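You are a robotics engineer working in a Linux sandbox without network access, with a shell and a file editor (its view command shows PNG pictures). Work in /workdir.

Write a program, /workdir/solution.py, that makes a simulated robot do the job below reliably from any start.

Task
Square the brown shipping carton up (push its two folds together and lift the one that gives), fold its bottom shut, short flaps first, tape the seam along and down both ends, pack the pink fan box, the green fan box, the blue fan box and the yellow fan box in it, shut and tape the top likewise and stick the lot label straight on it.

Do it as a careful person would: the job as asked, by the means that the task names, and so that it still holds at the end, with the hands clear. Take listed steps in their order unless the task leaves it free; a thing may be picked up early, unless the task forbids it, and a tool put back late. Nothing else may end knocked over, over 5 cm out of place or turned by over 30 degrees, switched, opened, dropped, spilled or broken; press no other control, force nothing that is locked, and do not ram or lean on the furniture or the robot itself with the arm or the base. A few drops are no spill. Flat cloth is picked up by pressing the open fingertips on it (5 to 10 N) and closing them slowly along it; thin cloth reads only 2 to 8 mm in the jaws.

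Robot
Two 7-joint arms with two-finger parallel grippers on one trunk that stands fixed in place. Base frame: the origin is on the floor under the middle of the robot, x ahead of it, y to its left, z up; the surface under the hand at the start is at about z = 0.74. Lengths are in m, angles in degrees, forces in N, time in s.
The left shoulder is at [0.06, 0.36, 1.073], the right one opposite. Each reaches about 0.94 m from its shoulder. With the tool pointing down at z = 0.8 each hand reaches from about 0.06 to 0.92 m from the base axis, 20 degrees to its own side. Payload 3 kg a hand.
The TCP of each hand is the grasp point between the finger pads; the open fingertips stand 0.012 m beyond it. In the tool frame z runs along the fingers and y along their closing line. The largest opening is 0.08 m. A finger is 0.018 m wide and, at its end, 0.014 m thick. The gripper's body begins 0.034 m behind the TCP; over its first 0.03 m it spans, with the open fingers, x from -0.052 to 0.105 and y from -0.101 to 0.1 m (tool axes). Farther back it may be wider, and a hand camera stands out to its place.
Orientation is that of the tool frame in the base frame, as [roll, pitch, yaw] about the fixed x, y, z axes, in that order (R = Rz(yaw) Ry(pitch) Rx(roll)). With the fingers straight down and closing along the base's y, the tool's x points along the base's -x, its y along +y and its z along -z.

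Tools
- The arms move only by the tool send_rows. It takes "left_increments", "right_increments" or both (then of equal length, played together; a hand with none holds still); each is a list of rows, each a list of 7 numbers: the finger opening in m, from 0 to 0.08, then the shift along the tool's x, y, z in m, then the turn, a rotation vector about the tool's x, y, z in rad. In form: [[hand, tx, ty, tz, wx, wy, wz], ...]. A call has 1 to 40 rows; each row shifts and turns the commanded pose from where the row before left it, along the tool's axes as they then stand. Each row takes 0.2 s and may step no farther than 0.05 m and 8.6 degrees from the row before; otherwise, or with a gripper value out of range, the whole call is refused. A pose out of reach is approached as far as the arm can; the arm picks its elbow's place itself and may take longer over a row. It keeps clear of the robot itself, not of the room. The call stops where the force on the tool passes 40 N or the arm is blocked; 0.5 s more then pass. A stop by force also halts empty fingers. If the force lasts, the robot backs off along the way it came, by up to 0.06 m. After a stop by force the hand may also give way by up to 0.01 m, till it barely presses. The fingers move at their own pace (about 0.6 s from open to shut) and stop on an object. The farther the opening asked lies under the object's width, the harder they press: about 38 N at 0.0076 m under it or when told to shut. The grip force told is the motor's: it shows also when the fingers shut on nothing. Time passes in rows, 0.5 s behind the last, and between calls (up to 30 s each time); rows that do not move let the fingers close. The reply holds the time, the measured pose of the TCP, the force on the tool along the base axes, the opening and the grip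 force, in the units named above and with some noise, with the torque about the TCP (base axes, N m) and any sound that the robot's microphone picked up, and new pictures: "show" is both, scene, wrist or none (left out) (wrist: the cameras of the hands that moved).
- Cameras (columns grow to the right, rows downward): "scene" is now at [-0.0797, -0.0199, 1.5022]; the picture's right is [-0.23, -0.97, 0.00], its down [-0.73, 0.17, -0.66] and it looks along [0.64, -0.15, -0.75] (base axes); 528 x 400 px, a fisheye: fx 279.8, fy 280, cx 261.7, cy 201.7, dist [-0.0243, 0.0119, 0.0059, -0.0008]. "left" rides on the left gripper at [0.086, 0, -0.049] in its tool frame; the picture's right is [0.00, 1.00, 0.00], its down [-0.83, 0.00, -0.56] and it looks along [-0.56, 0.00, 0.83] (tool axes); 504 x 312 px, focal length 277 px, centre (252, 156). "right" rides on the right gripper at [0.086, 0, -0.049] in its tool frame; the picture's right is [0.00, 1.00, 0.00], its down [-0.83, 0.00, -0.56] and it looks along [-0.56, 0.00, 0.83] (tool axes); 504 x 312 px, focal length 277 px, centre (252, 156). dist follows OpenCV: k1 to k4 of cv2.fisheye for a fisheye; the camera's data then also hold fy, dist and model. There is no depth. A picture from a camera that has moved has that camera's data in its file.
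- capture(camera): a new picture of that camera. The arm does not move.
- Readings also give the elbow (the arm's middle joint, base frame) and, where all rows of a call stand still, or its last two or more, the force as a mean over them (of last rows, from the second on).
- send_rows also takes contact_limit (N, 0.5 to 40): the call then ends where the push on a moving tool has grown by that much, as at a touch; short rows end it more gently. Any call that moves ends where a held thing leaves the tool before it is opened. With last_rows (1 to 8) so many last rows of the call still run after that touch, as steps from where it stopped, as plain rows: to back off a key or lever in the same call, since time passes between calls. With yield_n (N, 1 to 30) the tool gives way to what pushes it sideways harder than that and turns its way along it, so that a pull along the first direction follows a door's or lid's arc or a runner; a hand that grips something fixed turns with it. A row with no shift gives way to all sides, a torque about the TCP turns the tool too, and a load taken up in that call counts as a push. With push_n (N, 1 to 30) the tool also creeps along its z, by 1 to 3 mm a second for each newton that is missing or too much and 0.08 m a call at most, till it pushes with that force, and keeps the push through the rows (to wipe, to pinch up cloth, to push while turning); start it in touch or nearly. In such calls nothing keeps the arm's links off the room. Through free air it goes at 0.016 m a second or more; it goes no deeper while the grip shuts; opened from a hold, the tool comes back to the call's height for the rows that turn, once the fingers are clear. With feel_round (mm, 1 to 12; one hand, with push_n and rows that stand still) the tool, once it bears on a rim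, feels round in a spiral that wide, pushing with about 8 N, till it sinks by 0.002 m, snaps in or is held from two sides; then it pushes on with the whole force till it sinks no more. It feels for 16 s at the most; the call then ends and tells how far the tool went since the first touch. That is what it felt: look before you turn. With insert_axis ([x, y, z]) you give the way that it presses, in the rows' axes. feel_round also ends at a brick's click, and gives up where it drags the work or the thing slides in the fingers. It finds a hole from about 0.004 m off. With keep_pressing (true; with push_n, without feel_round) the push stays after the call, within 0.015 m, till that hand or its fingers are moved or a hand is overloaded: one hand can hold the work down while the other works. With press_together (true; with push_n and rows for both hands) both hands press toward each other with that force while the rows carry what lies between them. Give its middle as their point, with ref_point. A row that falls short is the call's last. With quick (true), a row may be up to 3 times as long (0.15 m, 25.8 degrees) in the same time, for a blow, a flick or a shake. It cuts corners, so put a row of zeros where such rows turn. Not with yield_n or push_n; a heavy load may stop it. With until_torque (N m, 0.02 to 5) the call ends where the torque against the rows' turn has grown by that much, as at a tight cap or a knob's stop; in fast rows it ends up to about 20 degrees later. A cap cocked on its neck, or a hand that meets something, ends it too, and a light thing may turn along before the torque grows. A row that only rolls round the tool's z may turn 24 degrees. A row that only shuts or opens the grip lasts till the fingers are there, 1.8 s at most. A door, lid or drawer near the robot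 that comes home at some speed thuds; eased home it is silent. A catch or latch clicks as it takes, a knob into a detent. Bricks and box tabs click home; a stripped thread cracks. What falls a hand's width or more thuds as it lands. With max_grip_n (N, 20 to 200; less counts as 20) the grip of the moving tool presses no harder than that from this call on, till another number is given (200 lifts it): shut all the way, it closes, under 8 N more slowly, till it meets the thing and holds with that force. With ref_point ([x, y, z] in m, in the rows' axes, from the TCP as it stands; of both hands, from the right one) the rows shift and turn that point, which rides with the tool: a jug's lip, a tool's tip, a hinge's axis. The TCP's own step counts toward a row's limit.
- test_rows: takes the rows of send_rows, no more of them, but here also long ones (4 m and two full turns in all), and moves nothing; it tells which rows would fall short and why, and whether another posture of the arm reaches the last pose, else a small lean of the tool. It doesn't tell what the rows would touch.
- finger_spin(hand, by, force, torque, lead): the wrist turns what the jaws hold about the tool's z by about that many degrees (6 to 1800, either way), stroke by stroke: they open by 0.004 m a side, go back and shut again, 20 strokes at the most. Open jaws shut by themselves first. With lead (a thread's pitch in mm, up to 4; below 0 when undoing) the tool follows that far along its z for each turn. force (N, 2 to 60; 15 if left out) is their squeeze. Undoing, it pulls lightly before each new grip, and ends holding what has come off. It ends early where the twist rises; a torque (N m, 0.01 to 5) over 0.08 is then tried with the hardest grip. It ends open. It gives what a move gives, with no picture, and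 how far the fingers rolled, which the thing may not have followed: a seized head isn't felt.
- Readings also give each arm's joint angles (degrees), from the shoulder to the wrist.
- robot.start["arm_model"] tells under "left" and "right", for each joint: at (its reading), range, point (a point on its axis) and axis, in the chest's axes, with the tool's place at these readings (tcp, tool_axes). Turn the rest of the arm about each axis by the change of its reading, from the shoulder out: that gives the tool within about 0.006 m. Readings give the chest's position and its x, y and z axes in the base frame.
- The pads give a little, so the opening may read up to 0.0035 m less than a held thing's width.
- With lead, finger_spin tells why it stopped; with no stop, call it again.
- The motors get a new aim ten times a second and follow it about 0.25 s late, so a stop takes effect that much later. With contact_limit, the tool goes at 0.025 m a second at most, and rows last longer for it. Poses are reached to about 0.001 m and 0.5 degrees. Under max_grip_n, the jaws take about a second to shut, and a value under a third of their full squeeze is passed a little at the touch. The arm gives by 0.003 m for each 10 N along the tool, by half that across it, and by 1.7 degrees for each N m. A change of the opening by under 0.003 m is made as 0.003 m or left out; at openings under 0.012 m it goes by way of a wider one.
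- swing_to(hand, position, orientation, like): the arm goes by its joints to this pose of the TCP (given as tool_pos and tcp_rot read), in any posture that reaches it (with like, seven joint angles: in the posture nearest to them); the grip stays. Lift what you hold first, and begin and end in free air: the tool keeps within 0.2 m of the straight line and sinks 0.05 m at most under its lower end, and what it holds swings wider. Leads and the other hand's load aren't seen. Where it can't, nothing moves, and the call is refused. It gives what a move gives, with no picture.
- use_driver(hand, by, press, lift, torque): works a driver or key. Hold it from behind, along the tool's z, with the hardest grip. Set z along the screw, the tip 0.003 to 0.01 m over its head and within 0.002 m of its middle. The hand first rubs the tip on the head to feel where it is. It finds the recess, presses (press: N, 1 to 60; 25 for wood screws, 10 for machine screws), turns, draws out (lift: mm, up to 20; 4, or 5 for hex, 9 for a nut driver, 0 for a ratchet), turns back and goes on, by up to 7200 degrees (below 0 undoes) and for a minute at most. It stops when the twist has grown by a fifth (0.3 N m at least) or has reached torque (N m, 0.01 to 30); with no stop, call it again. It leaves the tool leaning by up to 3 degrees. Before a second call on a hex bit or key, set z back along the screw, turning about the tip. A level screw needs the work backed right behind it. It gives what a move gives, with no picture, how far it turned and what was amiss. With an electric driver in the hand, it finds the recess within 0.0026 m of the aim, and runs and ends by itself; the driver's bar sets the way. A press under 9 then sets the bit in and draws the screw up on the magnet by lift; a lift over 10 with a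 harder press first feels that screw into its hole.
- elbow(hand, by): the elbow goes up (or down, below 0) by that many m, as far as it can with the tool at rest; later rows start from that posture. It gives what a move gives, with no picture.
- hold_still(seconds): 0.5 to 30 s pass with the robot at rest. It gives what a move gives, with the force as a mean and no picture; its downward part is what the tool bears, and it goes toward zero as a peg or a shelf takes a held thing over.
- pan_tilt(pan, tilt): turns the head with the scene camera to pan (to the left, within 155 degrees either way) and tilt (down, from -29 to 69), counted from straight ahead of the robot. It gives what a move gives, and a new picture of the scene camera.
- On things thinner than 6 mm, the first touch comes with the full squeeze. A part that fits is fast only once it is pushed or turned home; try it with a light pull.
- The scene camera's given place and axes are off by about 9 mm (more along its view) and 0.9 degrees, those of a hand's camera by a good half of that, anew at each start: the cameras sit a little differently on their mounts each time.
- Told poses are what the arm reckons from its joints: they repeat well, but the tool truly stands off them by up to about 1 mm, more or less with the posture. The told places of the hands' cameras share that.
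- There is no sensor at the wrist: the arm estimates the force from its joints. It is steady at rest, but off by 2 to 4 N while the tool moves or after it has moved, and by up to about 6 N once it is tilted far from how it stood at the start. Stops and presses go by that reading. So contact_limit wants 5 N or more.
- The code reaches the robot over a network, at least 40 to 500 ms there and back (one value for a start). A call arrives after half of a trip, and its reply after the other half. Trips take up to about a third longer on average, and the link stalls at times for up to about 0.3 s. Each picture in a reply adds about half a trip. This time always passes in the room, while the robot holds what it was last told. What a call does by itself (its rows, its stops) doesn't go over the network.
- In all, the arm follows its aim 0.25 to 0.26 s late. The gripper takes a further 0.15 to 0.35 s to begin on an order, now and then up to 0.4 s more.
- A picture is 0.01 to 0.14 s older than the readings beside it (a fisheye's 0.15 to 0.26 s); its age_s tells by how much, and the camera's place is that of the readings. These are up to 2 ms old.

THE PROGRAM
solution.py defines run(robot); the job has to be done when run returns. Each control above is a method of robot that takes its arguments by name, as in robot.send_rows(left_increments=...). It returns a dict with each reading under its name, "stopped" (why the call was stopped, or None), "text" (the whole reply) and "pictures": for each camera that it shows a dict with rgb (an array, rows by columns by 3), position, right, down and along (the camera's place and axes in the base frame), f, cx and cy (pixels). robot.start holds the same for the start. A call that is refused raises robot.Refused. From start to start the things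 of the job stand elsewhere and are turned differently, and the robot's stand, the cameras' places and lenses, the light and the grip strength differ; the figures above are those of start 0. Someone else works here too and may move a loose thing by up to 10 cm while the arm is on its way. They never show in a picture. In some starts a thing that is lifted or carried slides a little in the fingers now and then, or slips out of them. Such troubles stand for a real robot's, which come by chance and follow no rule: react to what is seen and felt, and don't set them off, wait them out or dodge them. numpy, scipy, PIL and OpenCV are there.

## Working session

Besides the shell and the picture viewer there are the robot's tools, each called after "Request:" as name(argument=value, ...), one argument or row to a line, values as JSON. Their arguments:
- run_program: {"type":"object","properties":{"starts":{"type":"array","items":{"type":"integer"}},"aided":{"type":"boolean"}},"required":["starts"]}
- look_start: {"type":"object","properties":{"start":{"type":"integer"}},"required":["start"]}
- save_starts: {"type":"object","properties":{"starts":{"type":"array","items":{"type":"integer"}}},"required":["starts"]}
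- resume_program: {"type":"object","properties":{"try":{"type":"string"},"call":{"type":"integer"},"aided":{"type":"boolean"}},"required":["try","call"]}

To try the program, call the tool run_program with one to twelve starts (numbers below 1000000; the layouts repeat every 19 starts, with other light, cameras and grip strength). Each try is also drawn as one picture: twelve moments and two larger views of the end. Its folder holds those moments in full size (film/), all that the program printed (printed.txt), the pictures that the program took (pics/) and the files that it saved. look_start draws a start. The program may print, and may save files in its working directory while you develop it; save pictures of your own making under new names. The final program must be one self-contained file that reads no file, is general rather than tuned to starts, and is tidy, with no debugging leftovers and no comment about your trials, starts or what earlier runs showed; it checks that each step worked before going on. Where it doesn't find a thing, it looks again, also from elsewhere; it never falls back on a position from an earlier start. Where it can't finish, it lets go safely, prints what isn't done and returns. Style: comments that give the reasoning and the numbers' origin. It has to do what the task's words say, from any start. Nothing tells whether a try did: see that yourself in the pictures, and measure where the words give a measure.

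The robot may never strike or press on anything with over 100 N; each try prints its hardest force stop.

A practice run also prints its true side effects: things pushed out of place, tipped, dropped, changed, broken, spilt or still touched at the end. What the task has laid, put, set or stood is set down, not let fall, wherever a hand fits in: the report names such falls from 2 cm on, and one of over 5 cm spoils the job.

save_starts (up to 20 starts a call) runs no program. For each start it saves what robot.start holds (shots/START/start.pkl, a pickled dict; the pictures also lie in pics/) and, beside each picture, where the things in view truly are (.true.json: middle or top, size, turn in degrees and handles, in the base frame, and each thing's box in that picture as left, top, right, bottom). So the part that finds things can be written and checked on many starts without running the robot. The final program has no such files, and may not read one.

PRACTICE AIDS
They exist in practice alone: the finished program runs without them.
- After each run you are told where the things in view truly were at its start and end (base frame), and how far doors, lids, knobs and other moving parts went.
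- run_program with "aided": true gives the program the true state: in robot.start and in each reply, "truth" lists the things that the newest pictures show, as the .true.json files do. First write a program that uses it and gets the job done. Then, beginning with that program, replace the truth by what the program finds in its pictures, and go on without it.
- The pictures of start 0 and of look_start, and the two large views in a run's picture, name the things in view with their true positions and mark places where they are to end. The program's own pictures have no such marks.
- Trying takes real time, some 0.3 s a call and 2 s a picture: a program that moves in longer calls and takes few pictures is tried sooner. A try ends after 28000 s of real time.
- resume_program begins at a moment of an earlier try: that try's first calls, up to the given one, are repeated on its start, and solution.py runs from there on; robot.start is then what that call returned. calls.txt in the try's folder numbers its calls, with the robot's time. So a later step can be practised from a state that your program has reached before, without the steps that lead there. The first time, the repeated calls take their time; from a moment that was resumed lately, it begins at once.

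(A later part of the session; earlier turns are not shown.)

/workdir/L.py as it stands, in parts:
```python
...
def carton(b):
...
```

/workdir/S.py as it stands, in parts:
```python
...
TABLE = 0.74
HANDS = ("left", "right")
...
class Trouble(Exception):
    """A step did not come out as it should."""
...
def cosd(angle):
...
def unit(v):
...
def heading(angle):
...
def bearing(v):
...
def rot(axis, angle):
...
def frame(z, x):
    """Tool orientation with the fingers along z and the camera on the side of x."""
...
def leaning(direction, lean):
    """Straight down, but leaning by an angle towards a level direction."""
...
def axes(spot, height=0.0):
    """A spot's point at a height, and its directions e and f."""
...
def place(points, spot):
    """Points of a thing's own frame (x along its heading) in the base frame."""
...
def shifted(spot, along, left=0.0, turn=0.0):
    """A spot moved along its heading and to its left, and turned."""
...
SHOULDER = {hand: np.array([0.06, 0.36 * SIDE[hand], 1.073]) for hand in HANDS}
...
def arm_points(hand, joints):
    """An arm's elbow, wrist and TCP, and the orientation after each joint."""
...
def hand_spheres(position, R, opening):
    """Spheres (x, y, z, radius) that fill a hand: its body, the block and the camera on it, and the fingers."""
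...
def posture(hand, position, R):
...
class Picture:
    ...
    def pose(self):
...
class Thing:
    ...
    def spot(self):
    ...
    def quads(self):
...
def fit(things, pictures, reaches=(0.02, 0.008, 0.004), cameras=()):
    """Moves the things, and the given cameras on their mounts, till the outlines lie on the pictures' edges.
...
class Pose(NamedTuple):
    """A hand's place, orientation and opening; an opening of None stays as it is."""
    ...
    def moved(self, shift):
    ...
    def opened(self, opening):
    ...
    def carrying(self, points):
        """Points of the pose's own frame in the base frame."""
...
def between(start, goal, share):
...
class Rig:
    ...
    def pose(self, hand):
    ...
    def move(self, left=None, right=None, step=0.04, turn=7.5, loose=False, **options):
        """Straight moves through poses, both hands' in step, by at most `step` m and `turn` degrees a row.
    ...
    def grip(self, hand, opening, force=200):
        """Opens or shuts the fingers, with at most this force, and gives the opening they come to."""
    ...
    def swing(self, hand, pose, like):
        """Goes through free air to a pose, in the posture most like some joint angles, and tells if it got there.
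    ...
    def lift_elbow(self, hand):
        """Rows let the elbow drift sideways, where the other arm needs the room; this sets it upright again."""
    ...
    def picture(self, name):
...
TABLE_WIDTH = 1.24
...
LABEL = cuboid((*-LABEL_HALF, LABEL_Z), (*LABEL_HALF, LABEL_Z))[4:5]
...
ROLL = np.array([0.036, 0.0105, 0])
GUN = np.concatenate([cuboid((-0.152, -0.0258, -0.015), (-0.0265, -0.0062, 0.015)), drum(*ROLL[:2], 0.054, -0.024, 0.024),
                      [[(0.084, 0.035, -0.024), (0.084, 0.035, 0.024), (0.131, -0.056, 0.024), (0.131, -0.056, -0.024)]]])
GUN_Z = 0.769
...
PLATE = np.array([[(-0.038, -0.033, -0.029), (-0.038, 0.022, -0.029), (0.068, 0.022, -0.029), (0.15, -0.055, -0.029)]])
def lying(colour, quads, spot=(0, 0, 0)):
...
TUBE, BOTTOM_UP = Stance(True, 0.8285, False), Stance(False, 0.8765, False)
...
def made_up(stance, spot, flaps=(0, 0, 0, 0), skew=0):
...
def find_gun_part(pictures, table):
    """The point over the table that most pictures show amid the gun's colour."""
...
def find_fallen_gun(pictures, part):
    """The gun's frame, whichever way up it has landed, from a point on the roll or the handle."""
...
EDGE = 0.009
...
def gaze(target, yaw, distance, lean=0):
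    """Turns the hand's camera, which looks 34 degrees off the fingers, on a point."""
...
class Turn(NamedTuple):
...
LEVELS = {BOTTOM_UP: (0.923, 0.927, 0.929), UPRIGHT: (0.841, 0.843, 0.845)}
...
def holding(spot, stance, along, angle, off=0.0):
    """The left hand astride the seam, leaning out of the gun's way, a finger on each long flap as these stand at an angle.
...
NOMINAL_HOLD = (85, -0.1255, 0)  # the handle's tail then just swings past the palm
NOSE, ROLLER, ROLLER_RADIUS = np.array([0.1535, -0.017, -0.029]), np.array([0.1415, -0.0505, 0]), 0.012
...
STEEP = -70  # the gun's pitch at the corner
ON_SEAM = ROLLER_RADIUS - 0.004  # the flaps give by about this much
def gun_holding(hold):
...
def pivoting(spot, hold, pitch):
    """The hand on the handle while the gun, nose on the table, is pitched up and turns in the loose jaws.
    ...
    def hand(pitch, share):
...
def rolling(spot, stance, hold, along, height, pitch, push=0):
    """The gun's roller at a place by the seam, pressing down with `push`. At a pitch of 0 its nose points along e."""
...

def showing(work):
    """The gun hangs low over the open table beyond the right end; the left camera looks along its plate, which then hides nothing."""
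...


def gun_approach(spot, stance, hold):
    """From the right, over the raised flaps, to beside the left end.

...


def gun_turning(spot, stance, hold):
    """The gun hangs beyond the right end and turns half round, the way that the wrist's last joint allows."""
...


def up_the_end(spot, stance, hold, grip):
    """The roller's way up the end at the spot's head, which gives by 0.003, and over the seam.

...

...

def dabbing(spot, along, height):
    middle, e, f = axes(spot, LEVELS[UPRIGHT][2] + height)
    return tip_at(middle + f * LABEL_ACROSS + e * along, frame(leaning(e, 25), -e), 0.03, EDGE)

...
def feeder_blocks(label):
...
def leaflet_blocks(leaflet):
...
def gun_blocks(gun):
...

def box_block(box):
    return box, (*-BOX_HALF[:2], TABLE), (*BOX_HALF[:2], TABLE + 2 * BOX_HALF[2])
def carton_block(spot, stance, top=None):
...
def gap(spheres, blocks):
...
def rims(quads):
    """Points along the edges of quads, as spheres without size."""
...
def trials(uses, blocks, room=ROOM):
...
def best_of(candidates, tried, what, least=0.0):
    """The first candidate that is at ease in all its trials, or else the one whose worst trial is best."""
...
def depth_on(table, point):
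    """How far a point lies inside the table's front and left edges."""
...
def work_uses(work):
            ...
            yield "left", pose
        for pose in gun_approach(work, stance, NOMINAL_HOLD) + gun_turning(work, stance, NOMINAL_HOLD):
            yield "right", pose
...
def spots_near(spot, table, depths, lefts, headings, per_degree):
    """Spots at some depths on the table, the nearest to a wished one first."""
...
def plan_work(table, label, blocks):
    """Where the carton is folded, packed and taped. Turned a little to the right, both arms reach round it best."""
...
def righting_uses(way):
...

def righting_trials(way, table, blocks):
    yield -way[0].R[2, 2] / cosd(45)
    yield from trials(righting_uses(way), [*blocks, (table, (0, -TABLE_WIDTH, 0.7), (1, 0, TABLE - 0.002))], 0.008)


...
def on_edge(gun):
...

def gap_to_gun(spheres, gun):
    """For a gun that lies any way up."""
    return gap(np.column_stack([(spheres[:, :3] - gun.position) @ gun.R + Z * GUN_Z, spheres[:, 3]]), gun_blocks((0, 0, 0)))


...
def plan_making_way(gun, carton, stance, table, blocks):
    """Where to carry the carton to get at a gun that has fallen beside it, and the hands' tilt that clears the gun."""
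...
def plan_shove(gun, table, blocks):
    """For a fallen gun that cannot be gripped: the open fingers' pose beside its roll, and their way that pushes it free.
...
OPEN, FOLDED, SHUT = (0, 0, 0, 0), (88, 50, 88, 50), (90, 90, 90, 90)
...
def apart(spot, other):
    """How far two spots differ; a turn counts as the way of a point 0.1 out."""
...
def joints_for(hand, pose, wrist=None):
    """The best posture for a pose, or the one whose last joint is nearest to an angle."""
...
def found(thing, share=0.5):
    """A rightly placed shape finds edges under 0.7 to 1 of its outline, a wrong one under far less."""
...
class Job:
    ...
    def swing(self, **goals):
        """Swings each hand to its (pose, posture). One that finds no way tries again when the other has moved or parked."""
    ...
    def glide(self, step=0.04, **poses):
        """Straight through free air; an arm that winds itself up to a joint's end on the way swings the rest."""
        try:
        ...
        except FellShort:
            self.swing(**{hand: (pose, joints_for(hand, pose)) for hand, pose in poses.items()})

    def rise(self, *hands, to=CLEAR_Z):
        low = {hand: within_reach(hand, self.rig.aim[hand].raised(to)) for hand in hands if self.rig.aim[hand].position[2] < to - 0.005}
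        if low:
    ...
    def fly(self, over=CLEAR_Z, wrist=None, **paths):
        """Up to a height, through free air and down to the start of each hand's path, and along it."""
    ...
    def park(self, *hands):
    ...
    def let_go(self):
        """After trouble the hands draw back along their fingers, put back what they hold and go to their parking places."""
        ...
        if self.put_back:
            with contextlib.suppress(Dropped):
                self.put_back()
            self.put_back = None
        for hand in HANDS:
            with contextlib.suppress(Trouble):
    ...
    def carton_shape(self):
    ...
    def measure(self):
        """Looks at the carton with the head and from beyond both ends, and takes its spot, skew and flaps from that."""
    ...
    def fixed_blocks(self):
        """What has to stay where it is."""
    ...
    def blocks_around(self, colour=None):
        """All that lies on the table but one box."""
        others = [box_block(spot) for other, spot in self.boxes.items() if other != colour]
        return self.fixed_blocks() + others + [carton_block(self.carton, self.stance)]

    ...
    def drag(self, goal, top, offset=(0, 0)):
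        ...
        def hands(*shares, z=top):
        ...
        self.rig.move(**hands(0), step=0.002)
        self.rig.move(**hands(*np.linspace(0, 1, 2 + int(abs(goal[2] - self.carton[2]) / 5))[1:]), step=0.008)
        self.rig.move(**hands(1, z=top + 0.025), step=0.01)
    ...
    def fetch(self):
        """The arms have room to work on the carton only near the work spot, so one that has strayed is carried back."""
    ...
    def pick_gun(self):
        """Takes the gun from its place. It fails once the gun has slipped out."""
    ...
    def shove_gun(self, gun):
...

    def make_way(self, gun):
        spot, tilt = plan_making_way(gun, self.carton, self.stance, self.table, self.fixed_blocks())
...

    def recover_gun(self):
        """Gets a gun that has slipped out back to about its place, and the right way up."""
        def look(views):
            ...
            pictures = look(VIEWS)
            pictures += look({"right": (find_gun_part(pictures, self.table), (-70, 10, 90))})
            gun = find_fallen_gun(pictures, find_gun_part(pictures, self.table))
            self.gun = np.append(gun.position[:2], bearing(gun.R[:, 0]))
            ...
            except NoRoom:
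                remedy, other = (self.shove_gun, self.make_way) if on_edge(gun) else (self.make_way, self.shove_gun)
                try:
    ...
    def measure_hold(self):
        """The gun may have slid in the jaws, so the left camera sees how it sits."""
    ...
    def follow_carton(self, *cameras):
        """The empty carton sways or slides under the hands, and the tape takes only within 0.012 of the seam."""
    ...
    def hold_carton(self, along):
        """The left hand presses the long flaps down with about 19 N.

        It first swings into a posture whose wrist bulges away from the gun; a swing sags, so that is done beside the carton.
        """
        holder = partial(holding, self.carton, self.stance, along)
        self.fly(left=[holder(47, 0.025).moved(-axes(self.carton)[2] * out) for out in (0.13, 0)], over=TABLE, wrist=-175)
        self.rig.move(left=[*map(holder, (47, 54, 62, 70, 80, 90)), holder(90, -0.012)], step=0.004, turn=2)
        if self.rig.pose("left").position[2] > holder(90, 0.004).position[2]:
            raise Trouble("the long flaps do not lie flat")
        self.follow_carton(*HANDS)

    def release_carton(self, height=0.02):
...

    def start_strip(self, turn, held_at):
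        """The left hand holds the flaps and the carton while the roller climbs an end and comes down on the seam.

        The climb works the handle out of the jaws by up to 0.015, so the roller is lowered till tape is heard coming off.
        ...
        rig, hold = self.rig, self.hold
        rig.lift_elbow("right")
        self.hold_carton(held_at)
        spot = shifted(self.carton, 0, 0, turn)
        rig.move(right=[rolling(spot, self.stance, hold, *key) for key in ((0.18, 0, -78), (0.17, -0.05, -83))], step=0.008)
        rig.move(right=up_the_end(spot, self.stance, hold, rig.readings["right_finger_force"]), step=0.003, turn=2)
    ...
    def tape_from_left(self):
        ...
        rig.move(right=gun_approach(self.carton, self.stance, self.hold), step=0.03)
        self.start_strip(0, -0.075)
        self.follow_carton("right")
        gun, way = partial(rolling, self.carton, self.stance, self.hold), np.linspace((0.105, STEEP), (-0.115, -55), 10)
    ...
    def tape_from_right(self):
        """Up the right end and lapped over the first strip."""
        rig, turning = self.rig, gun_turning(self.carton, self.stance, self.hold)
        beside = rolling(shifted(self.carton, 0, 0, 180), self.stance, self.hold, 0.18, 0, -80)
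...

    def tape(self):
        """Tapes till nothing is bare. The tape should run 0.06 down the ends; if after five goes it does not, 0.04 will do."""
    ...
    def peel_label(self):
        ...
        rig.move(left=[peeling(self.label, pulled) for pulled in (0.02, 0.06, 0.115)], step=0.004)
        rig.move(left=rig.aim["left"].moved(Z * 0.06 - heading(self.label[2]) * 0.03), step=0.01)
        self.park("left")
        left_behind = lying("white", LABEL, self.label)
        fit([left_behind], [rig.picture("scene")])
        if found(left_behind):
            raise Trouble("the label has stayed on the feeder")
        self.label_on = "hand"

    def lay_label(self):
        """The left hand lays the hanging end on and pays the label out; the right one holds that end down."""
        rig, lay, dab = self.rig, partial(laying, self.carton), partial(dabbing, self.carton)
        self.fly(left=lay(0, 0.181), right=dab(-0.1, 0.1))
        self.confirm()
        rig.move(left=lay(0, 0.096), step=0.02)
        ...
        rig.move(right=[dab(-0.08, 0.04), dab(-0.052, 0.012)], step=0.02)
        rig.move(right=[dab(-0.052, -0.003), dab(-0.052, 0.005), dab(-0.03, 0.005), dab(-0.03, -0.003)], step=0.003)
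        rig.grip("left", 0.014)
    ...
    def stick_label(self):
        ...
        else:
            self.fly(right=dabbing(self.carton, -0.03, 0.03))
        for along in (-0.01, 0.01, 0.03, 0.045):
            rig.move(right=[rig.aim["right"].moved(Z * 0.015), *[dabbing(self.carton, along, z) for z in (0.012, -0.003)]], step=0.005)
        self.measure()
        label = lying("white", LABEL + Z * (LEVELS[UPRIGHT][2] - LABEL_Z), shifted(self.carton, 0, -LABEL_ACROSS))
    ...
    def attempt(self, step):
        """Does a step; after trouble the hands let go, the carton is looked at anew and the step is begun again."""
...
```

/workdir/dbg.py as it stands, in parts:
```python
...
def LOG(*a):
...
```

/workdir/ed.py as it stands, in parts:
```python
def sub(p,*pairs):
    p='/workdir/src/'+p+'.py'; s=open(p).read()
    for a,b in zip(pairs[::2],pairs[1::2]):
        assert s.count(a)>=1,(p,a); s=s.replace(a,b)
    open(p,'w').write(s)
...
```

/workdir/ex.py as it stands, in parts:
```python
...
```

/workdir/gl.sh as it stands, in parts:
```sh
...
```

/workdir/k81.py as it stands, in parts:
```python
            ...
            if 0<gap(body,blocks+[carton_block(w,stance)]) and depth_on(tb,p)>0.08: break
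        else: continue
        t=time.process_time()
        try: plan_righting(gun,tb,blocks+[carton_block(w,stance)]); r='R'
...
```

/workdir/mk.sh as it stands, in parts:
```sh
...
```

```bash
cd /workdir && cat > k86.py <<'E'
from k35 import *
W=works()
def gunpose(hand,hold=NOMINAL_HOLD):
    h=gun_holding(hold); R=hand.R@h.R.T; return Pose(hand.position-R@h.position,R)
for a in (0.06,0.02,0,-0.02,-0.04):
    out=[]
    for s,w in W.items():
        for st in LEVELS:
            so=holding(w,st,a,47,0.025).moved(-axes(w)[2]*0.13); fin=holding(w,st,0.06,47,0.025)
            r=rolling(shifted(w,0,0,180),st,NOMINAL_HOLD,0.18,0,-80)
            def tilt(p):
                j=joints_for('left',p,-175); e,wr,t,F=arm_points('left',j); d=unit((wr-SHOULDER['left'])*[1,1,0]); return math.degrees(math.asin(F[2][:,2]@d))
            out.append((s,st==UPRIGHT,tilt(so),tilt(fin),min(gap_to_gun(hand_spheres(*between(so,fin,k)),gunpose(r)) for k in (0,.3,.6,1)),pair(so,r)))
    out=np.array(out); print(a,'min',out[:,2:].min(0).round(3),'worst',out[np.argsort(out[:,2])[:4],:4].round(0).tolist())
E
python3 k86.py; sed -n 28,29p src/d_things.py
```

```text
0.06 min [-3.065  7.655  0.168  0.144] worst [[1.0, 0.0, -3.0, 12.0], [4.0, 0.0, -2.0, 14.0], [16.0, 0.0, -2.0, 8.0], [3.0, 0.0, -1.0, 14.0]]
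0.02 min [0.951 7.655 0.146 0.12 ] worst [[1.0, 0.0, 1.0, 12.0], [4.0, 0.0, 2.0, 14.0], [3.0, 0.0, 3.0, 14.0], [16.0, 0.0, 4.0, 8.0]]
0 min [3.04  7.655 0.133 0.107] worst [[1.0, 0.0, 3.0, 12.0], [4.0, 0.0, 4.0, 14.0], [3.0, 0.0, 5.0, 14.0], [12.0, 0.0, 5.0, 17.0]]
-0.02 min [5.176 7.655 0.116 0.095] worst [[1.0, 0.0, 5.0, 12.0], [4.0, 0.0, 6.0, 14.0], [12.0, 0.0, 7.0, 17.0], [3.0, 0.0, 7.0, 14.0]]
-0.04 min [7.357 7.655 0.101 0.084] worst [[1.0, 0.0, 7.0, 12.0], [4.0, 0.0, 8.0, 14.0], [12.0, 0.0, 9.0, 17.0], [17.0, 0.0, 9.0, 21.0]]
GUN = np.concatenate([cuboid((-0.152, -0.0258, -0.015), (-0.0265, -0.0062, 0.015)), drum(*ROLL[:2], 0.054, -0.024, 0.024),
                      [[(0.084, 0.035, -0.024), (0.084, 0.035, 0.024), (0.131, -0.056, 0.024), (0.131, -0.056, -0.024)]]])
```

```bash
cd /workdir && cat > /tmp/e1.py <<'E'
import sys; sys.path.insert(0,'/workdir')
from ed import *
sub('g_job',
'''        """Straight through free air; an arm that winds itself up to a joint's end on the way swings the rest."""''',
'''        """Straight through free air; an arm that winds itself up to a joint's end while still far off swings the rest."""''',
'''            self.swing(**{hand: (pose, joints_for(hand, pose)) for hand, pose in poses.items()})

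    def rise''','''            self.swing(**{hand: (pose, joints_for(hand, pose)) for hand, pose in poses.items()
                          if math.dist(pose.position, self.rig.aim[hand].position) > 0.04})

    def rise''',
'''        It first swings into a posture whose wrist bulges away from the gun; a swing sags, so that is done beside the carton.
        """
        holder = partial(holding, self.carton, self.stance, along)
        self.fly(left=[holder(47, 0.025).moved(-axes(self.carton)[2] * out) for out in (0.13, 0)], over=TABLE, wrist=-175)
''','''        It first swings into a posture whose wrist bulges away from the gun. A swing sags, so that is done beside the carton,
        and far enough from the shoulder: an upper arm that passes through the upright winds its joints up.
        """
        holder = partial(holding, self.carton, self.stance, along)
        beside = holding(shifted(self.carton, 0, 0.13), self.stance, min(along, -0.04), 47, 0.025)
        self.fly(left=[beside, holder(47, 0.025)], over=TABLE, wrist=-175)
''',
'''        self.rig.move(**hands(*np.linspace(0, 1, 2 + int(abs(goal[2] - self.carton[2]) / 5))[1:]), step=0.008)''',
'''        self.rig.move(**hands(*np.linspace(0, 1, 2 + int(abs(goal[2] - self.carton[2]) / 5))[1:]), step=0.004)''',
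'''        rig.move(left=rig.aim["left"].moved(Z * 0.06 - heading(self.label[2]) * 0.03), step=0.01)
        self.park("left")
        left_behind = lying("white", LABEL, self.label)
        fit([left_behind], [rig.picture("scene")])
        if found(left_behind):
            raise Trouble("the label has stayed on the feeder")
        self.label_on = "hand"
''','''        self.label_on = "hand"
        rig.move(left=rig.aim["left"].moved(Z * 0.06 - heading(self.label[2]) * 0.03), step=0.01)
''',
'''        self.fly(left=lay(0, 0.181), right=dab(-0.1, 0.1))
''','''        self.park("left")
        left_behind = lying("white", LABEL, self.label)
        fit([left_behind], [rig.picture("scene")])
        if found(left_behind):
            self.label_on = "feeder"
            raise Trouble("the label has stayed on the feeder")
        self.fly(left=lay(0, 0.181), right=dab(-0.1, 0.1))
''',
'''dab(-0.03, 0.005), dab(-0.03, -0.003)], step=0.003)''','''dab(-0.03, 0.005), dab(-0.03, -0.003)], step=0.002)''',
'''            self.fly(right=dabbing(self.carton, -0.03, 0.03))
        for along in (-0.01, 0.01, 0.03, 0.045):
            rig.move(right=[rig.aim["right"].moved(Z * 0.015), *[dabbing(self.carton, along, z) for z in (0.012, -0.003)]], step=0.005)
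''','''            self.fly(right=dabbing(self.carton, -0.03, 0.03, 10))
        for along in (-0.01, 0.01, 0.03, 0.045):  # more upright now, so that the hand's camera clears the carton
            rig.move(right=[rig.aim["right"].moved(Z * 0.012), dabbing(self.carton, along, 0.009, 10)], step=0.008)
            rig.move(right=dabbing(self.carton, along, -0.003, 10), step=0.002)
''',
'''        return self.fixed_blocks() + others + [carton_block(self.carton, self.stance)]''',
'''        return self.fixed_blocks() + others + [carton_block(self.carton, self.stance, self.carton_shape().quads()[..., 2].max())]''',
'''    def make_way(self, gun):''','''    def lay_gun_over(self, gun):
        """Lifts a gun that stands on edge by its roll, and lets it down on its side near its place."""
        rig, (first, last) = self.rig, plan_laying_over(gun, self.gun_home, self.table, self.blocks_around())
        self.fly(right=first.moved(-0.08 * first.R[:, 2]))
        with contextlib.suppress(Touched, Dropped):
            rig.move(right=first, step=0.005, contact_limit=10)
            if rig.grip("right", 0) > 0.04:  # the roll is 0.048 wide
                rig.move(right=rig.aim["right"].moved(Z * 0.03), step=0.01)
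                self.rise("right")
                self.fly(right=last.moved(Z * 0.06))
                rig.move(right=last.moved(Z * -0.015), step=0.005, contact_limit=8)
        rig.grip("right", 0.08)
        rig.move(right=rig.aim["right"].moved(-0.06 * rig.aim["right"].R[:, 2]), step=0.005, loose=True)

    def make_way(self, gun):''')
cut('g_job','''            pictures += look({"right": (find_gun_part''','''            gun = find_fallen_gun(''',
'''            part = find_gun_part(pictures, self.table)
            pictures += look({"left": (part, (70, -10, -90))} if part[1] > self.carton[1] else {"right": (part, (-70, 10, 90))})
''')
cut('g_job','''                remedy, other = (self.shove_gun''','''                continue
            self.fly(right=way[0]''','''                self.free_gun(gun)
''')
sub('g_job','''    def recover_gun(self):''','''    def free_gun(self, gun):
        """For a gun whose handle cannot be gripped as it lies: the first remedy that there is room for."""
        for remedy in (self.lay_gun_over, self.make_way) if on_edge(gun) else (self.make_way,):
            with contextlib.suppress(NoRoom):
                return remedy(gun)
        self.shove_gun(gun)

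    def recover_gun(self):''')
sub('e_poses','''def dabbing(spot, along, height):''','''def dabbing(spot, along, height, lean=25):''',
'''frame(leaning(e, 25), -e), 0.03, EDGE)''','''frame(leaning(e, lean), -e), 0.03, EDGE)''',
'''def showing(work):''','''def astride_roll(gun, flip, lean):
    """The fingers on both faces of the roll of a gun that stands on edge, 0.018 in from its rim."""
    axis = gun.R[:, 2]
    fingers = rot(axis, lean) @ unit(axis * axis[2] - Z)
    return Pose(gun.carrying(ROLL) - fingers * 0.036, frame(fingers, flip * np.cross(axis, Z)), 0.08)


def laid_over(gun, spot):
    """The frame of a gun on edge once it is at a spot and leans by 50 degrees towards its side plate."""
    R = rot(unit(np.cross(gun.R[:, 2], Z)), 50 - math.degrees(math.asin(gun.R[2, 2]))) @ gun.R
    R = rot(Z, spot[2] - bearing(R[:, 0])) @ R
    return Pose(np.append(spot[:2], TABLE - (np.concatenate([GUN, PLATE]) @ R[2]).min()), R)


def showing(work):''')
sub('f_plan','''def righting_trials(way, table, blocks):
    yield -way[0].R[2, 2] / cosd(45)
    yield from trials(righting_uses(way), [*blocks, (table, (0, -TABLE_WIDTH, 0.7), (1, 0, TABLE - 0.002))], 0.008)
''','''def righting_trials(way, table, blocks):
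    yield -way[0].R[2, 2] / cosd(45)
    yield from trials(righting_uses(way), [*blocks, table_block(table)], 0.008)
''','''def box_block(box):''','''def table_block(table):
    return table, (0, -TABLE_WIDTH, 0.7), (1, 0, TABLE - 0.002)


def box_block(box):''',
'''def gap_to_gun(spheres, gun):
    """For a gun that lies any way up."""
    return gap(np.column_stack([(spheres[:, :3] - gun.position) @ gun.R + Z * GUN_Z, spheres[:, 3]]), gun_blocks((0, 0, 0)))
''','''def gap_to_gun(spheres, gun, parts=slice(None)):
    """For a gun that lies any way up; its parts are handle, roll and nose."""
    return gap(np.column_stack([(spheres[:, :3] - gun.position) @ gun.R + Z * GUN_Z, spheres[:, 3]]), gun_blocks((0, 0, 0))[parts])


def plan_laying_over(gun, home, table, blocks):
    """For a gun on edge: the hand's poses to take it by its roll and to let it down on its side."""
    def coming(pose):
        return trials([("right", pose.moved(way)) for way in (0, -0.08 * pose.R[:, 2], Z * 0.15)], [*blocks, table_block(table)], 0.008)

    def tried_grip(pose):
        yield gap_to_gun(hand_spheres(*pose), gun, slice(0, 3, 2)) / 0.005
        yield from coming(pose)

    def hand_on(leaning_gun):
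        return Pose(leaning_gun.carrying((first.position - gun.position) @ gun.R), leaning_gun.R @ gun.R.T @ first.R, 0.0)

    def tried_place(leaning_gun):
        yield gap(rims(leaning_gun.carrying(GUN)), blocks) / 0.04
        yield depth_on(table, leaning_gun.carrying(ROLL)) / 0.12
        yield from coming(hand_on(leaning_gun).opened(0.08))

    grips = [astride_roll(gun, flip, lean) for lean in (0, 20, -20, 40, -40) for flip in (1, -1)]
    first = best_of(grips, tried_grip, "the fingers at the tape gun", least=0.5)
    spots = spots_near(home, table, np.arange(0.14, 0.27, 0.04), home[1] + np.arange(-1, 4) * 0.04, home[2] + np.arange(-180, 180, 30), 0.002)
    return first, hand_on(best_of([laid_over(gun, spot) for spot in (home, *spots)], tried_place, "the tape gun", least=0.5))
''')
E
python3 /tmp/e1.py && ./mk.sh && cat x75.py k81.py | cut -c1-220
```

```text
def exp(job):
    rig = job.rig
    job.measure()
    for side, ahead in DROPS:
        LOG('DROP', side, ahead)
        try:
            job.fetch()
            job.pick_gun()
            job.measure_hold()
            p = rig.aim['right']; nose = np.array([job.work[0] + 0.16, job.work[1] - 0.29, 0.79])
            R = rot(heading(35), -side) @ rot(heading(125), ahead)
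            rig.move(right=Pose(nose + R @ (p.position - nose), R @ p.R, 0.0), step=0.02)
            rig.grip('right', 0.06)
            job.put_back = None
        except Trouble as t: LOG('T', t)
        try: raise Trouble('dropped on purpose')
        except Trouble: job.let_go()
        def rec():
            job.measure(); job.recover_gun(); job.measure()
        try: job.attempt(rec)
        except Trouble as t: LOG('TROUBLE', t); return
        LOG('BACK', job.gun_out, job.gun, job.gun_home, job.carton)
DROPS = ((6, 0), (12, 12), (-8, 0))
from k35 import *
import time
W=works(); rng=np.random.default_rng(1)
from collections import Counter
stance=BOTTOM_UP; res=Counter()
for s,w in W.items():
    tb,c,g,l,lf,B=layout(s); blocks=feeder_blocks(l)+leaflet_blocks(lf); row=''; tm=0
    for k in range(8):
        for _ in range(200):
            kind=k%4; R=rot(Z,rng.uniform(-70,70))@[rot(Y,-4)@rot(X,180),np.eye(3),rot(Y,-10)@rot(X,-90),rot(Y,-10)@rot(X,-90)][kind]
            p=np.array([w[0]+rng.uniform(-0.02,0.25),w[1]-rng.uniform(0.15,0.48),0.768 if kind<2 else 0.802]); gun=Pose(p,R)
            body=rims(gun.carrying(GUN))
            if 0<gap(body,blocks+[carton_block(w,stance)]) and depth_on(tb,p)>0.08: break
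        else: continue
        t=time.process_time()
        try: plan_righting(gun,tb,blocks+[carton_block(w,stance)]); r='R'
        except NoRoom:
            try: spot,tilt=plan_making_way(gun,w,stance,tb,blocks); r='M'; on_edge(gun) and plan_shove(gun,tb,blocks+[carton_block(spot,stance)])
            except NoRoom as e:
                try: pose,sh=plan_shove(gun,tb,blocks+[carton_block(w,stance)]); r='S%d'%round(np.linalg.norm(sh)*100)
                except NoRoom: r='x%s%d'%(p.round(2)[:2],bearing(R[:,0]))
        res[r[0],kind>1]+=1; row+=' '+r; tm=max(tm,time.process_time()-t)
    print(s,row,round(tm,1))
print(res)
```

```bash
cd /workdir && cat > /tmp/e2.py <<'E'
import sys; sys.path.insert(0,'/workdir')
from ed import *
cut('g_job','    def lay_gun_over(self, gun):','    def make_way(self, gun):','''    def lay_gun_over(self, gun):
        """Lifts a gun that stands on edge by its roll, and lets it down on its side near its place."""
        rig, (first, last) = self.rig, plan_laying_over(gun, self.gun_home, self.table, self.blocks_around())
        self.fly(right=first.moved(-0.08 * first.R[:, 2]))
        with contextlib.suppress(Touched):
            rig.move(right=first, step=0.005, contact_limit=10)
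            if rig.grip("right", 0) > 0.04:  # the roll is 0.048 wide
                self.put_back = partial(self.let_gun_down, first.opened(0))
                return self.let_gun_down(last)
        rig.grip("right", 0.08)

    def let_gun_down(self, pose):
        rig = self.rig
        self.fly(right=pose.moved(Z * 0.06))
        with contextlib.suppress(Touched):
            rig.move(right=pose.moved(Z * -0.015), step=0.005, contact_limit=8)
        rig.grip("right", 0.08)
        self.put_back = None
        rig.move(right=rig.aim["right"].moved(-0.06 * pose.R[:, 2]), step=0.005, loose=True)

''')
sub('g_job','''                self.free_gun(gun)
''','''                with contextlib.suppress(Dropped):
                    self.free_gun(gun)
                self.put_back = None
''')
E
python3 /tmp/e2.py && ./mk.sh && cat > k87.py <<'E'
from k35 import *
import time
W=works(); rng=np.random.default_rng(1)
from collections import Counter
res=Counter()
for s,w in W.items():
    tb,c,g,l,lf,B=layout(s); row=''; tm=0
    for k in range(8):
        stance=(BOTTOM_UP,UPRIGHT)[k%2]; flaps=(SHUT,FOLDED)[k//2%2]; cb=[carton_block(w,stance,made_up(stance,w,flaps).quads()[...,2].max())]
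        blocks=feeder_blocks(l)+leaflet_blocks(lf)
        for _ in range(200):
            R=rot(Z,rng.uniform(-180,180))@[rot(Y,-21)@rot(X,-90),rot(Y,-4)@rot(X,90)][k//4]
            p=np.array([w[0]+rng.uniform(-0.12,0.15),w[1]-rng.uniform(0.15,0.35),0.79]); gun=Pose(p,R)
            body=rims(gun.carrying(GUN))
            if 0<gap(body,blocks+cb) and depth_on(tb,p)>0.05: break
        else: continue
        t=time.process_time()
        try: a,b=plan_laying_over(gun,g,tb,blocks+cb); r='L'
        except NoRoom as e:
            r='('+str(e)[21:28]+')'
            try: spot,tilt=plan_making_way(gun,w,stance,tb,blocks); r+='M'
            except NoRoom as e:
                try: pose,sh=plan_shove(gun,tb,blocks+cb); r+='S'
                except NoRoom: r+='x%s%d'%(p.round(2)[:2],bearing(R[:,0]))
        res[r[:10],k%2]+=1; row+=' '+r; tm=max(tm,time.process_time()-t)
    print(s,row,round(tm,1))
print(res)
E
python3 k87.py
```

```text
0  (the fin)M L L L L L L L 0.1
1  (the fin)M L L L L L L L 0.0
2  L L L L L L L (the fin)S 1.0
3  L L (the fin)M L L L L (the fin)x[ 0.41 -0.38]-4 1.5
4  (the fin)M (the fin)S L L L L L L 1.1
5  L L (the fin)M L L L L L 0.1
6  (the fin)M L L L L L L L 0.0
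7  L L L L L L L L 0.0
8  L L L (the fin)M (the fin)M L L L 0.1
9  (the fin)M L L L L (the fin)x[ 0.53 -0.38]20 L L 1.7
10  (the fin)M L L L L L L (the fin)x[ 0.51 -0.4 ]141 1.3
11  L (the fin)S L L L L L L 0.9
12  (the fin)M (the fin)M (the fin)M (the fin)M L L L L 0.1
13  (the fin)M (the fin)S (the fin)M (the fin)M L L L L 1.8
14  L L (the fin)M L L L L L 0.1
15  L (the fin)M L L L L L L 0.1
16  L L (the fin)M L L L L L 0.2
17  L L L L L L L L 0.0
18  (the fin)M L L L L L L L 0.1
Counter({('L', 1): 64, ('L', 0): 60, ('(the fin)M', 0): 16, ('(the fin)M', 1): 5, ('(the fin)S', 1): 4, ('(the fin)x', 1): 3})
```

```bash
cd /workdir && cat > x79.py <<'E'
def exp(job):
    rig = job.rig
    job.measure()
    for turn, pitch, out in DROPS:
        LOG('DROP', turn, pitch)
        try:
            job.fetch()
            job.pick_gun()
            job.measure_hold()
            rig.move(right=[gun_approach(job.carton, job.stance, job.hold)[0], *gun_turning(job.carton, job.stance, job.hold)[:2],
                            rolling(shifted(job.carton, -out, 0, turn), job.stance, job.hold, 0, 0.8 - LEVELS[job.stance][2], pitch)], step=0.02)
            rig.grip('right', 0.06)
            job.put_back = None
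        except Trouble as t: LOG('T', t)
        try: raise Trouble('dropped on purpose')
        except Trouble: job.let_go()
        def rec():
            job.measure(); job.recover_gun(); job.measure()
        try: job.attempt(rec)
        except Trouble as t: LOG('TROUBLE', t); return
        LOG('BACK', job.gun_out, job.gun, job.gun_home, job.carton)
DROPS = ((90, -80, 0.23), (90, -100, 0.21), (70, -70, 0.22))
E
./ex.py x79.py 109_start41 5
```

```text
call ['146', '359.0', 's', 'send_rows'] 359.0
```

Request:
resume_program(
  try="109_start41",
  call=146,
  aided=true,
)

```text
start 41: the program ran to its end; ended at 1054 s after 389 calls; force stops 0; side effects: pk gun on the floor; picture: runs/126_start41/film.png
truly, at the start (base frame, m): brown shipping carton middle [0.512, -0.11, 0.742], turned -93.0 degrees; pink fan box middle [0.436, 0.089, 0.759], turned 3.0 degrees; brown shipping carton inside top [0.468, -0.108, 0.828], turned -93.0 degrees; green fan box middle [0.597, 0.103, 0.759], turned -99.0 degrees; blue fan box middle [0.509, 0.209, 0.759], turned 102.0 degrees; yellow fan box middle [0.648, 0.31, 0.759], turned 150.0 degrees; lot label middle [0.684, 0.078, 0.815], turned -84.0 degrees; brown shipping carton front top flap middle [0.606, -0.115, 0.742], turned to 0.0 degrees (shut 90.0, open 0.0); brown shipping carton left top flap middle [0.604, -0.079, 0.749], turned to 0.0 degrees (shut 90.0, open 0.0); brown shipping carton back top flap middle [0.598, -0.284, 0.752], turned to 0.0 degrees (shut 90.0, open 0.0); brown shipping carton left wall middle [0.514, -0.075, 0.749], turned to 2.0 degrees (shut 90.0, open 0.0); brown shipping carton back wall middle [0.504, -0.28, 0.752], turned to 178.0 degrees (shut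 90.0, open 0.0); brown shipping carton front bottom flap middle [0.418, -0.106, 0.742], turned to 0.0 degrees (shut 90.0, open 0.0); brown shipping carton left bottom flap middle [0.424, -0.071, 0.749], turned to 0.0 degrees (shut 90.0, open 0.0); brown shipping carton back bottom flap middle [0.41, -0.275, 0.752], turned to 0.0 degrees (shut 90.0, open 0.0); label feeder middle [0.71, 0.081, 0.777], turned -84.0 degrees
truly, at the end (base frame, m): brown shipping carton middle [0.387, -0.184, 0.876], turned -101.0 degrees; pink fan box middle [0.39, 0.171, 0.759], turned 90.0 degrees; brown shipping carton inside top [0.473, -0.2, 0.921], turned -101.0 degrees; green fan box middle [0.591, 0.254, 0.759], turned -97.0 degrees; blue fan box middle [0.509, 0.209, 0.759], turned 102.0 degrees; yellow fan box middle [0.652, 0.321, 0.759], turned 144.0 degrees; lot label middle [0.684, 0.078, 0.815], turned -84.0 degrees; brown shipping carton right wall middle [0.45, -0.32, 0.876], turned to 89.8 degrees (shut 90.0, open 0.0); brown shipping carton right bottom flap middle [0.458, -0.278, 0.922], turned to 91.4 degrees (shut 90.0, open 0.0); brown shipping carton front bottom flap middle [0.418, -0.19, 0.957], turned to 46.7 degrees (shut 90.0, open 0.0)
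truly, parts that move: brown shipping carton front top flap turns from 90 (shut) to 0 (open) degrees: 0 at the start, 0 to 1.5 on the way, 0.4 at the end; brown shipping carton left top flap turns from 90 (shut) to 0 (open) degrees: 0 at the start, 0 to 0 on the way, 0 at the end; brown shipping carton back top flap turns from 90 (shut) to 0 (open) degrees: 0 at the start, 0 to 2.9 on the way, 2.1 at the end; brown shipping carton left wall turns from 90 (shut) to 0 (open) degrees: 2 at the start, 2 to 133.8 on the way, 89.8 at the end; brown shipping carton back wall turns from 90 (shut) to 0 (open) degrees: 178 at the start, 46.2 to 178 on the way, 90.2 at the end; brown shipping carton front bottom flap turns from 90 (shut) to 0 (open) degrees: 0 at the start, 0 to 80.2 on the way, 46.7 at the end; brown shipping carton left bottom flap turns from 90 (shut) to 0 (open) degrees: 0 at the start, 0 to 151.1 on the way, 92 at the end; brown shipping carton back bottom flap turns from 90 (shut) to 0 (open) degrees: 0 at the start, 0 to 80.2 on the way, 46.7 at the end
Trying again because the tape gun was not found.
Trying again because the tape gun was not found.
Trying again because the tape gun was not found.
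```

```bash
cd /workdir; ./gl.sh 126 200 30; grep -n "DROP" -A14 runs/126_start41/log.txt | grep "exp\|DROP" | sed 's/  */ /g' | cut -c1-200 | head -20
```

```text
== runs/126_start41
DROP 90 -80
  408.7 exp>measure_hold:2194 L [ 0.471 -0.21   1.114] F[-1 -2  1] o0.080 J[ 68  16 -17  99  14  46 -27]   STOP row 4 : the held thing left the tool
LETGO <run_path>.Trouble: dropped on purpose []
FALLEN ['p011_scene'] [ 0.498 -0.489  0.792] z [0.1  0.99 0.  ] | true [0.497, -0.49, 0.789] -6.0 90
FALLEN ['p022_scene'] [ 0.596 -0.562  0.767] z [0. 0. 1.] | true [0.593, -0.562, 0.769] 21.0 0
BACK True [ 0.5957 -0.5622 21.    ] [ 0.582  -0.54   29.2903] [ 0.4729 -0.2001 79.4605]
DROP 90 -100
LETGO <run_path>.Trouble: dropped on purpose []
FALLEN not found [ 0.822 -0.364  0.784] [0.596, -0.491, 0.941]
LETGO <run_path>.Trouble: the tape gun was not found ['rec:2632', 'recover_gun:2169', 'find_fallen_gun:2597']
FALLEN not found [ 0.534 -0.16   0.949] [0.596, -0.491, 0.941]
LETGO <run_path>.Trouble: the tape gun was not found ['rec:2632', 'recover_gun:2169', 'find_fallen_gun:2597']
FALLEN not found [ 0.51  -0.16   0.964] [0.596, -0.491, 0.941]
LETGO <run_path>.Trouble: the tape gun was not found ['rec:2632', 'recover_gun:2169', 'find_fallen_gun:2597']
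FALLEN not found [ 0.522 -0.172  0.949] [0.596, -0.491, 0.941]
LETGO <run_path>.Trouble: the tape gun was not found ['rec:2632', 'recover_gun:2169', 'find_fallen_gun:2597']
TROUBLE the tape gun was not found
6:DROP 90 -80
119:DROP 90 -100
```

View /workdir/runs/126_start41/film.png

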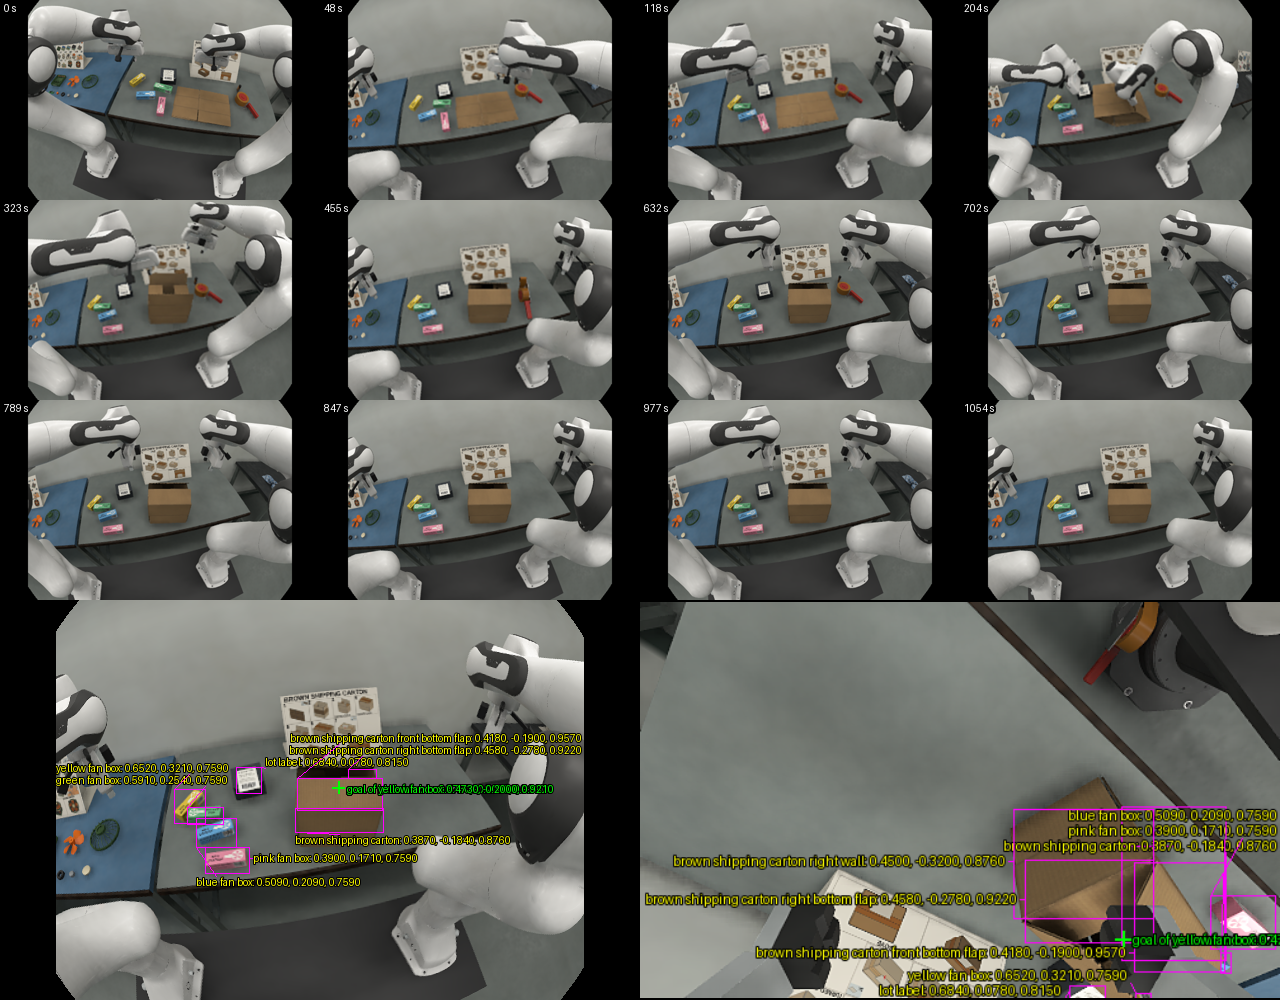

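```bash
cd /workdir && cat > /tmp/e3.py <<'E'
import sys; sys.path.insert(0,'/workdir')
from ed import *
cut('e_poses','def showing(work):','def gun_approach(','''def waiting(work):
    """Where the gun's nose hangs between strips: low over the open table beyond the right end, well in from its edge."""
    return np.array([work[0] + 0.16, work[1] - 0.29, 35])


def showing(work):
    """The left camera looks along the waiting gun's plate, which then hides nothing."""
    nose = waiting(work)
    return {"left": gaze(axes(shifted(nose, -0.055), 0.92)[0], nose[2] - 90, 0.38, 29),
            "right": pivoting(shifted(nose, *-NOSE[:2]), NOMINAL_HOLD, NOMINAL_HOLD[0]).moved(Z * 0.05)}


''')
cut('e_poses','def gun_turning(','def up_the_end(','''def gun_turning(work, hold):
    """The waiting gun turns to face the right end, the way that the wrist's last joint allows."""
    return [rolling((*waiting(work)[:2] - [0.04, 0], work[2] + turn), UPRIGHT, hold, 0, -0.04, -85) for turn in (0, 90, 180)]


''')
sub('f_plan','''        for pose in gun_approach(work, stance, NOMINAL_HOLD) + gun_turning(work, stance, NOMINAL_HOLD):''',
'''        for pose in gun_approach(work, stance, NOMINAL_HOLD) + gun_turning(work, NOMINAL_HOLD):''')
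sub('g_job','''            raise Trouble("the long flaps do not lie flat")
        self.follow_carton(*HANDS)
''','''            raise Trouble("the long flaps do not lie flat")
''','''    def start_strip(self, turn, held_at):
        """The left hand holds the flaps and the carton while the roller climbs an end and comes down on the seam.
''','''    def start_strip(self, turn):
        """While the left hand holds the flaps and the carton, the roller climbs an end and comes down on the seam.
''','''        rig.lift_elbow("right")
        self.hold_carton(held_at)
        spot = shifted''','''        self.follow_carton(*HANDS)
        spot = shifted''',
'''        self.start_strip(0, -0.075)
''','''        rig.lift_elbow("right")
        self.hold_carton(-0.075)
        self.start_strip(0)
''')
cut('g_job','''        rig, turning = self.rig, gun_turning(''','''    def tape(self):''','''        rig, turning = self.rig, gun_turning(self.work, self.hold)
        beside = rolling(shifted(self.carton, 0, 0, 180), self.stance, self.hold, 0.18, 0, -80)
        rig.move(right=turning, step=0.02)
        self.hold_carton(0.06)
        rig.move(right=beside, step=0.02)
        rig.lift_elbow("right")
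        self.start_strip(180)
        gun = partial(rolling, shifted(self.carton, 0, 0, 180), self.stance, self.hold)
        rig.move(right=[gun(0.105, ON_SEAM, STEEP, 5.8), gun(0.08, ON_SEAM, STEEP, 5.8), gun(0.085, 0.1, STEEP)], step=0.008)
        rig.move(right=[gun(0.19, 0.06, -80), *turning[::-1]], step=0.02)

''')
E
python3 /tmp/e3.py && ./mk.sh && cat > k88.py <<'E'
from k35 import *
W=works()
def gunpose(hand,hold=NOMINAL_HOLD):
    h=gun_holding(hold); R=hand.R@h.R.T; return Pose(hand.position-R@h.position,R)
for s,w in W.items():
    tb,c,g,l,lf,B=layout(s); blocks=feeder_blocks(l)+leaflet_blocks(lf)
    w2=plan_work(tb,l,blocks+gun_blocks(g)); T=gun_turning(w2,NOMINAL_HOLD)
    path=[showing(w2)['right']]+T+[rolling(shifted(w2,0,0,180),BOTTOM_UP,NOMINAL_HOLD,0.19,0.06,-80)]
    ps=[between(a,b,k) for a,b in zip(path,path[1:]) for k in (0,.25,.5,.75,1)]
    print(s,w2.round(2),'same' if apart(w,w2)<1e-3 else w.round(2),'margin',[round(posture('right',*p[:2])[1]) for p in T],'J7',[round(posture('right',*p[:2])[0][6]) for p in path],
      'gap leaflet %.3f carton %.3f'%tuple(min(gap(rims(gunpose(p).carrying(GUN)),b) for p in ps) for b in (blocks,[carton_block(w2,BOTTOM_UP,0.985)])),'depth %.2f'%depth_on(tb,gunpose(T[1]).carrying(ROLLER)))
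E
python3 k88.py
```

```text
0 [ 0.52 -0.2  70.  ] same margin [63, 64, 41] J7 [-63, 3, -81, -168, -156] gap leaflet 0.150 carton 0.059 depth 0.23
1 [ 0.47 -0.18 80.  ] same margin [59, 57, 32] J7 [-63, -3, -87, -177, -162] gap leaflet 0.127 carton 0.057 depth 0.27
2 [ 0.6  -0.16 90.  ] same margin [43, 47, 29] J7 [-54, -9, -96, -180, -174] gap leaflet 0.113 carton 0.060 depth 0.23
3 [ 0.47 -0.2  80.  ] same margin [60, 57, 29] J7 [-66, -6, -90, -180, -165] gap leaflet 0.127 carton 0.057 depth 0.27
4 [ 0.48 -0.18 80.  ] same margin [62, 59, 32] J7 [-63, -3, -87, -177, -162] gap leaflet 0.148 carton 0.057 depth 0.25
5 [ 0.58 -0.18 80.  ] same margin [48, 51, 32] J7 [-57, -3, -87, -177, -165] gap leaflet 0.218 carton 0.057 depth 0.24
6 [ 0.57 -0.18 80.  ] same margin [51, 54, 32] J7 [-57, -3, -87, -177, -165] gap leaflet 0.158 carton 0.057 depth 0.23
7 [ 0.5 -0.2 70. ] same margin [66, 65, 41] J7 [-63, 3, -81, -168, -156] gap leaflet 0.113 carton 0.059 depth 0.25
8 [ 0.52 -0.2  70.  ] same margin [63, 64, 41] J7 [-63, 3, -81, -168, -156] gap leaflet 0.146 carton 0.059 depth 0.23
9 [ 0.5 -0.2 75. ] same margin [65, 63, 35] J7 [-63, 0, -84, -174, -162] gap leaflet 0.136 carton 0.057 depth 0.23
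10 [ 0.52 -0.2  70.  ] same margin [64, 66, 41] J7 [-63, 3, -81, -168, -156] gap leaflet 0.142 carton 0.059 depth 0.23
11 [ 0.51 -0.2  80.  ] same margin [64, 67, 29] J7 [-63, -6, -90, -180, -165] gap leaflet 0.127 carton 0.057 depth 0.25
12 [ 0.48 -0.2  75.  ] same margin [62, 60, 35] J7 [-63, -3, -84, -174, -162] gap leaflet 0.139 carton 0.057 depth 0.23
13 [ 0.5  -0.18 85.  ] same margin [65, 62, 29] J7 [-60, -9, -93, -180, -168] gap leaflet 0.078 carton 0.059 depth 0.25
14 [ 0.54 -0.2  85.  ] same margin [57, 61, 29] J7 [-60, -9, -93, -180, -171] gap leaflet 0.165 carton 0.059 depth 0.22
15 [ 0.56 -0.2  70.  ] same margin [52, 54, 41] J7 [-60, 6, -78, -168, -156] gap leaflet 0.163 carton 0.059 depth 0.24
16 [ 0.43 -0.2  90.  ] same margin [53, 50, 29] J7 [-66, -18, -99, -180, -177] gap leaflet 0.090 carton 0.060 depth 0.22
17 [ 0.54 -0.16 75.  ] same margin [62, 63, 38] J7 [-57, 3, -81, -171, -156] gap leaflet 0.137 carton 0.057 depth 0.23
18 [ 0.59 -0.16 80.  ] same margin [45, 48, 35] J7 [-54, 0, -84, -174, -162] gap leaflet 0.120 carton 0.057 depth 0.23
```

```bash
cd /workdir && python3 - <<'E'
from ed import *
sub('e_poses','0, -0.04, -85) for turn in (0, 90, 180)]','0, -0.04, -85) for turn in (90, 180)]')
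E
./mk.sh && ./dev.py && cat st.sh
```

```text
#!/bin/bash
# st.sh run: one line a start, and the troubles
for r in runs/$1_*; do
  echo "== $r G$(grep -o ' G[0-9]* ' $r/log.txt | tr -d ' G' | sort -n | tail -1) steps: $(grep '^STEP' $r/log.txt | awk '{for(i=1;i<=NF;i++) if($i=="cpu"){printf "%s:%d ", $2, $(i-1)}}')"
  grep -h "LETGO\|TROUBLE\|ODD\|REFUSED\|thud\|crack\|left the tool" $r/log.txt | sed 's/ J\[[^]]*\]//g; s/<run_path>\.//; s/run_path>\.//; s/(the readings.*)//; s/send_ //; s/the commanded pose.*)//' | uniq -c | cut -c5-${2:-190}
done
```

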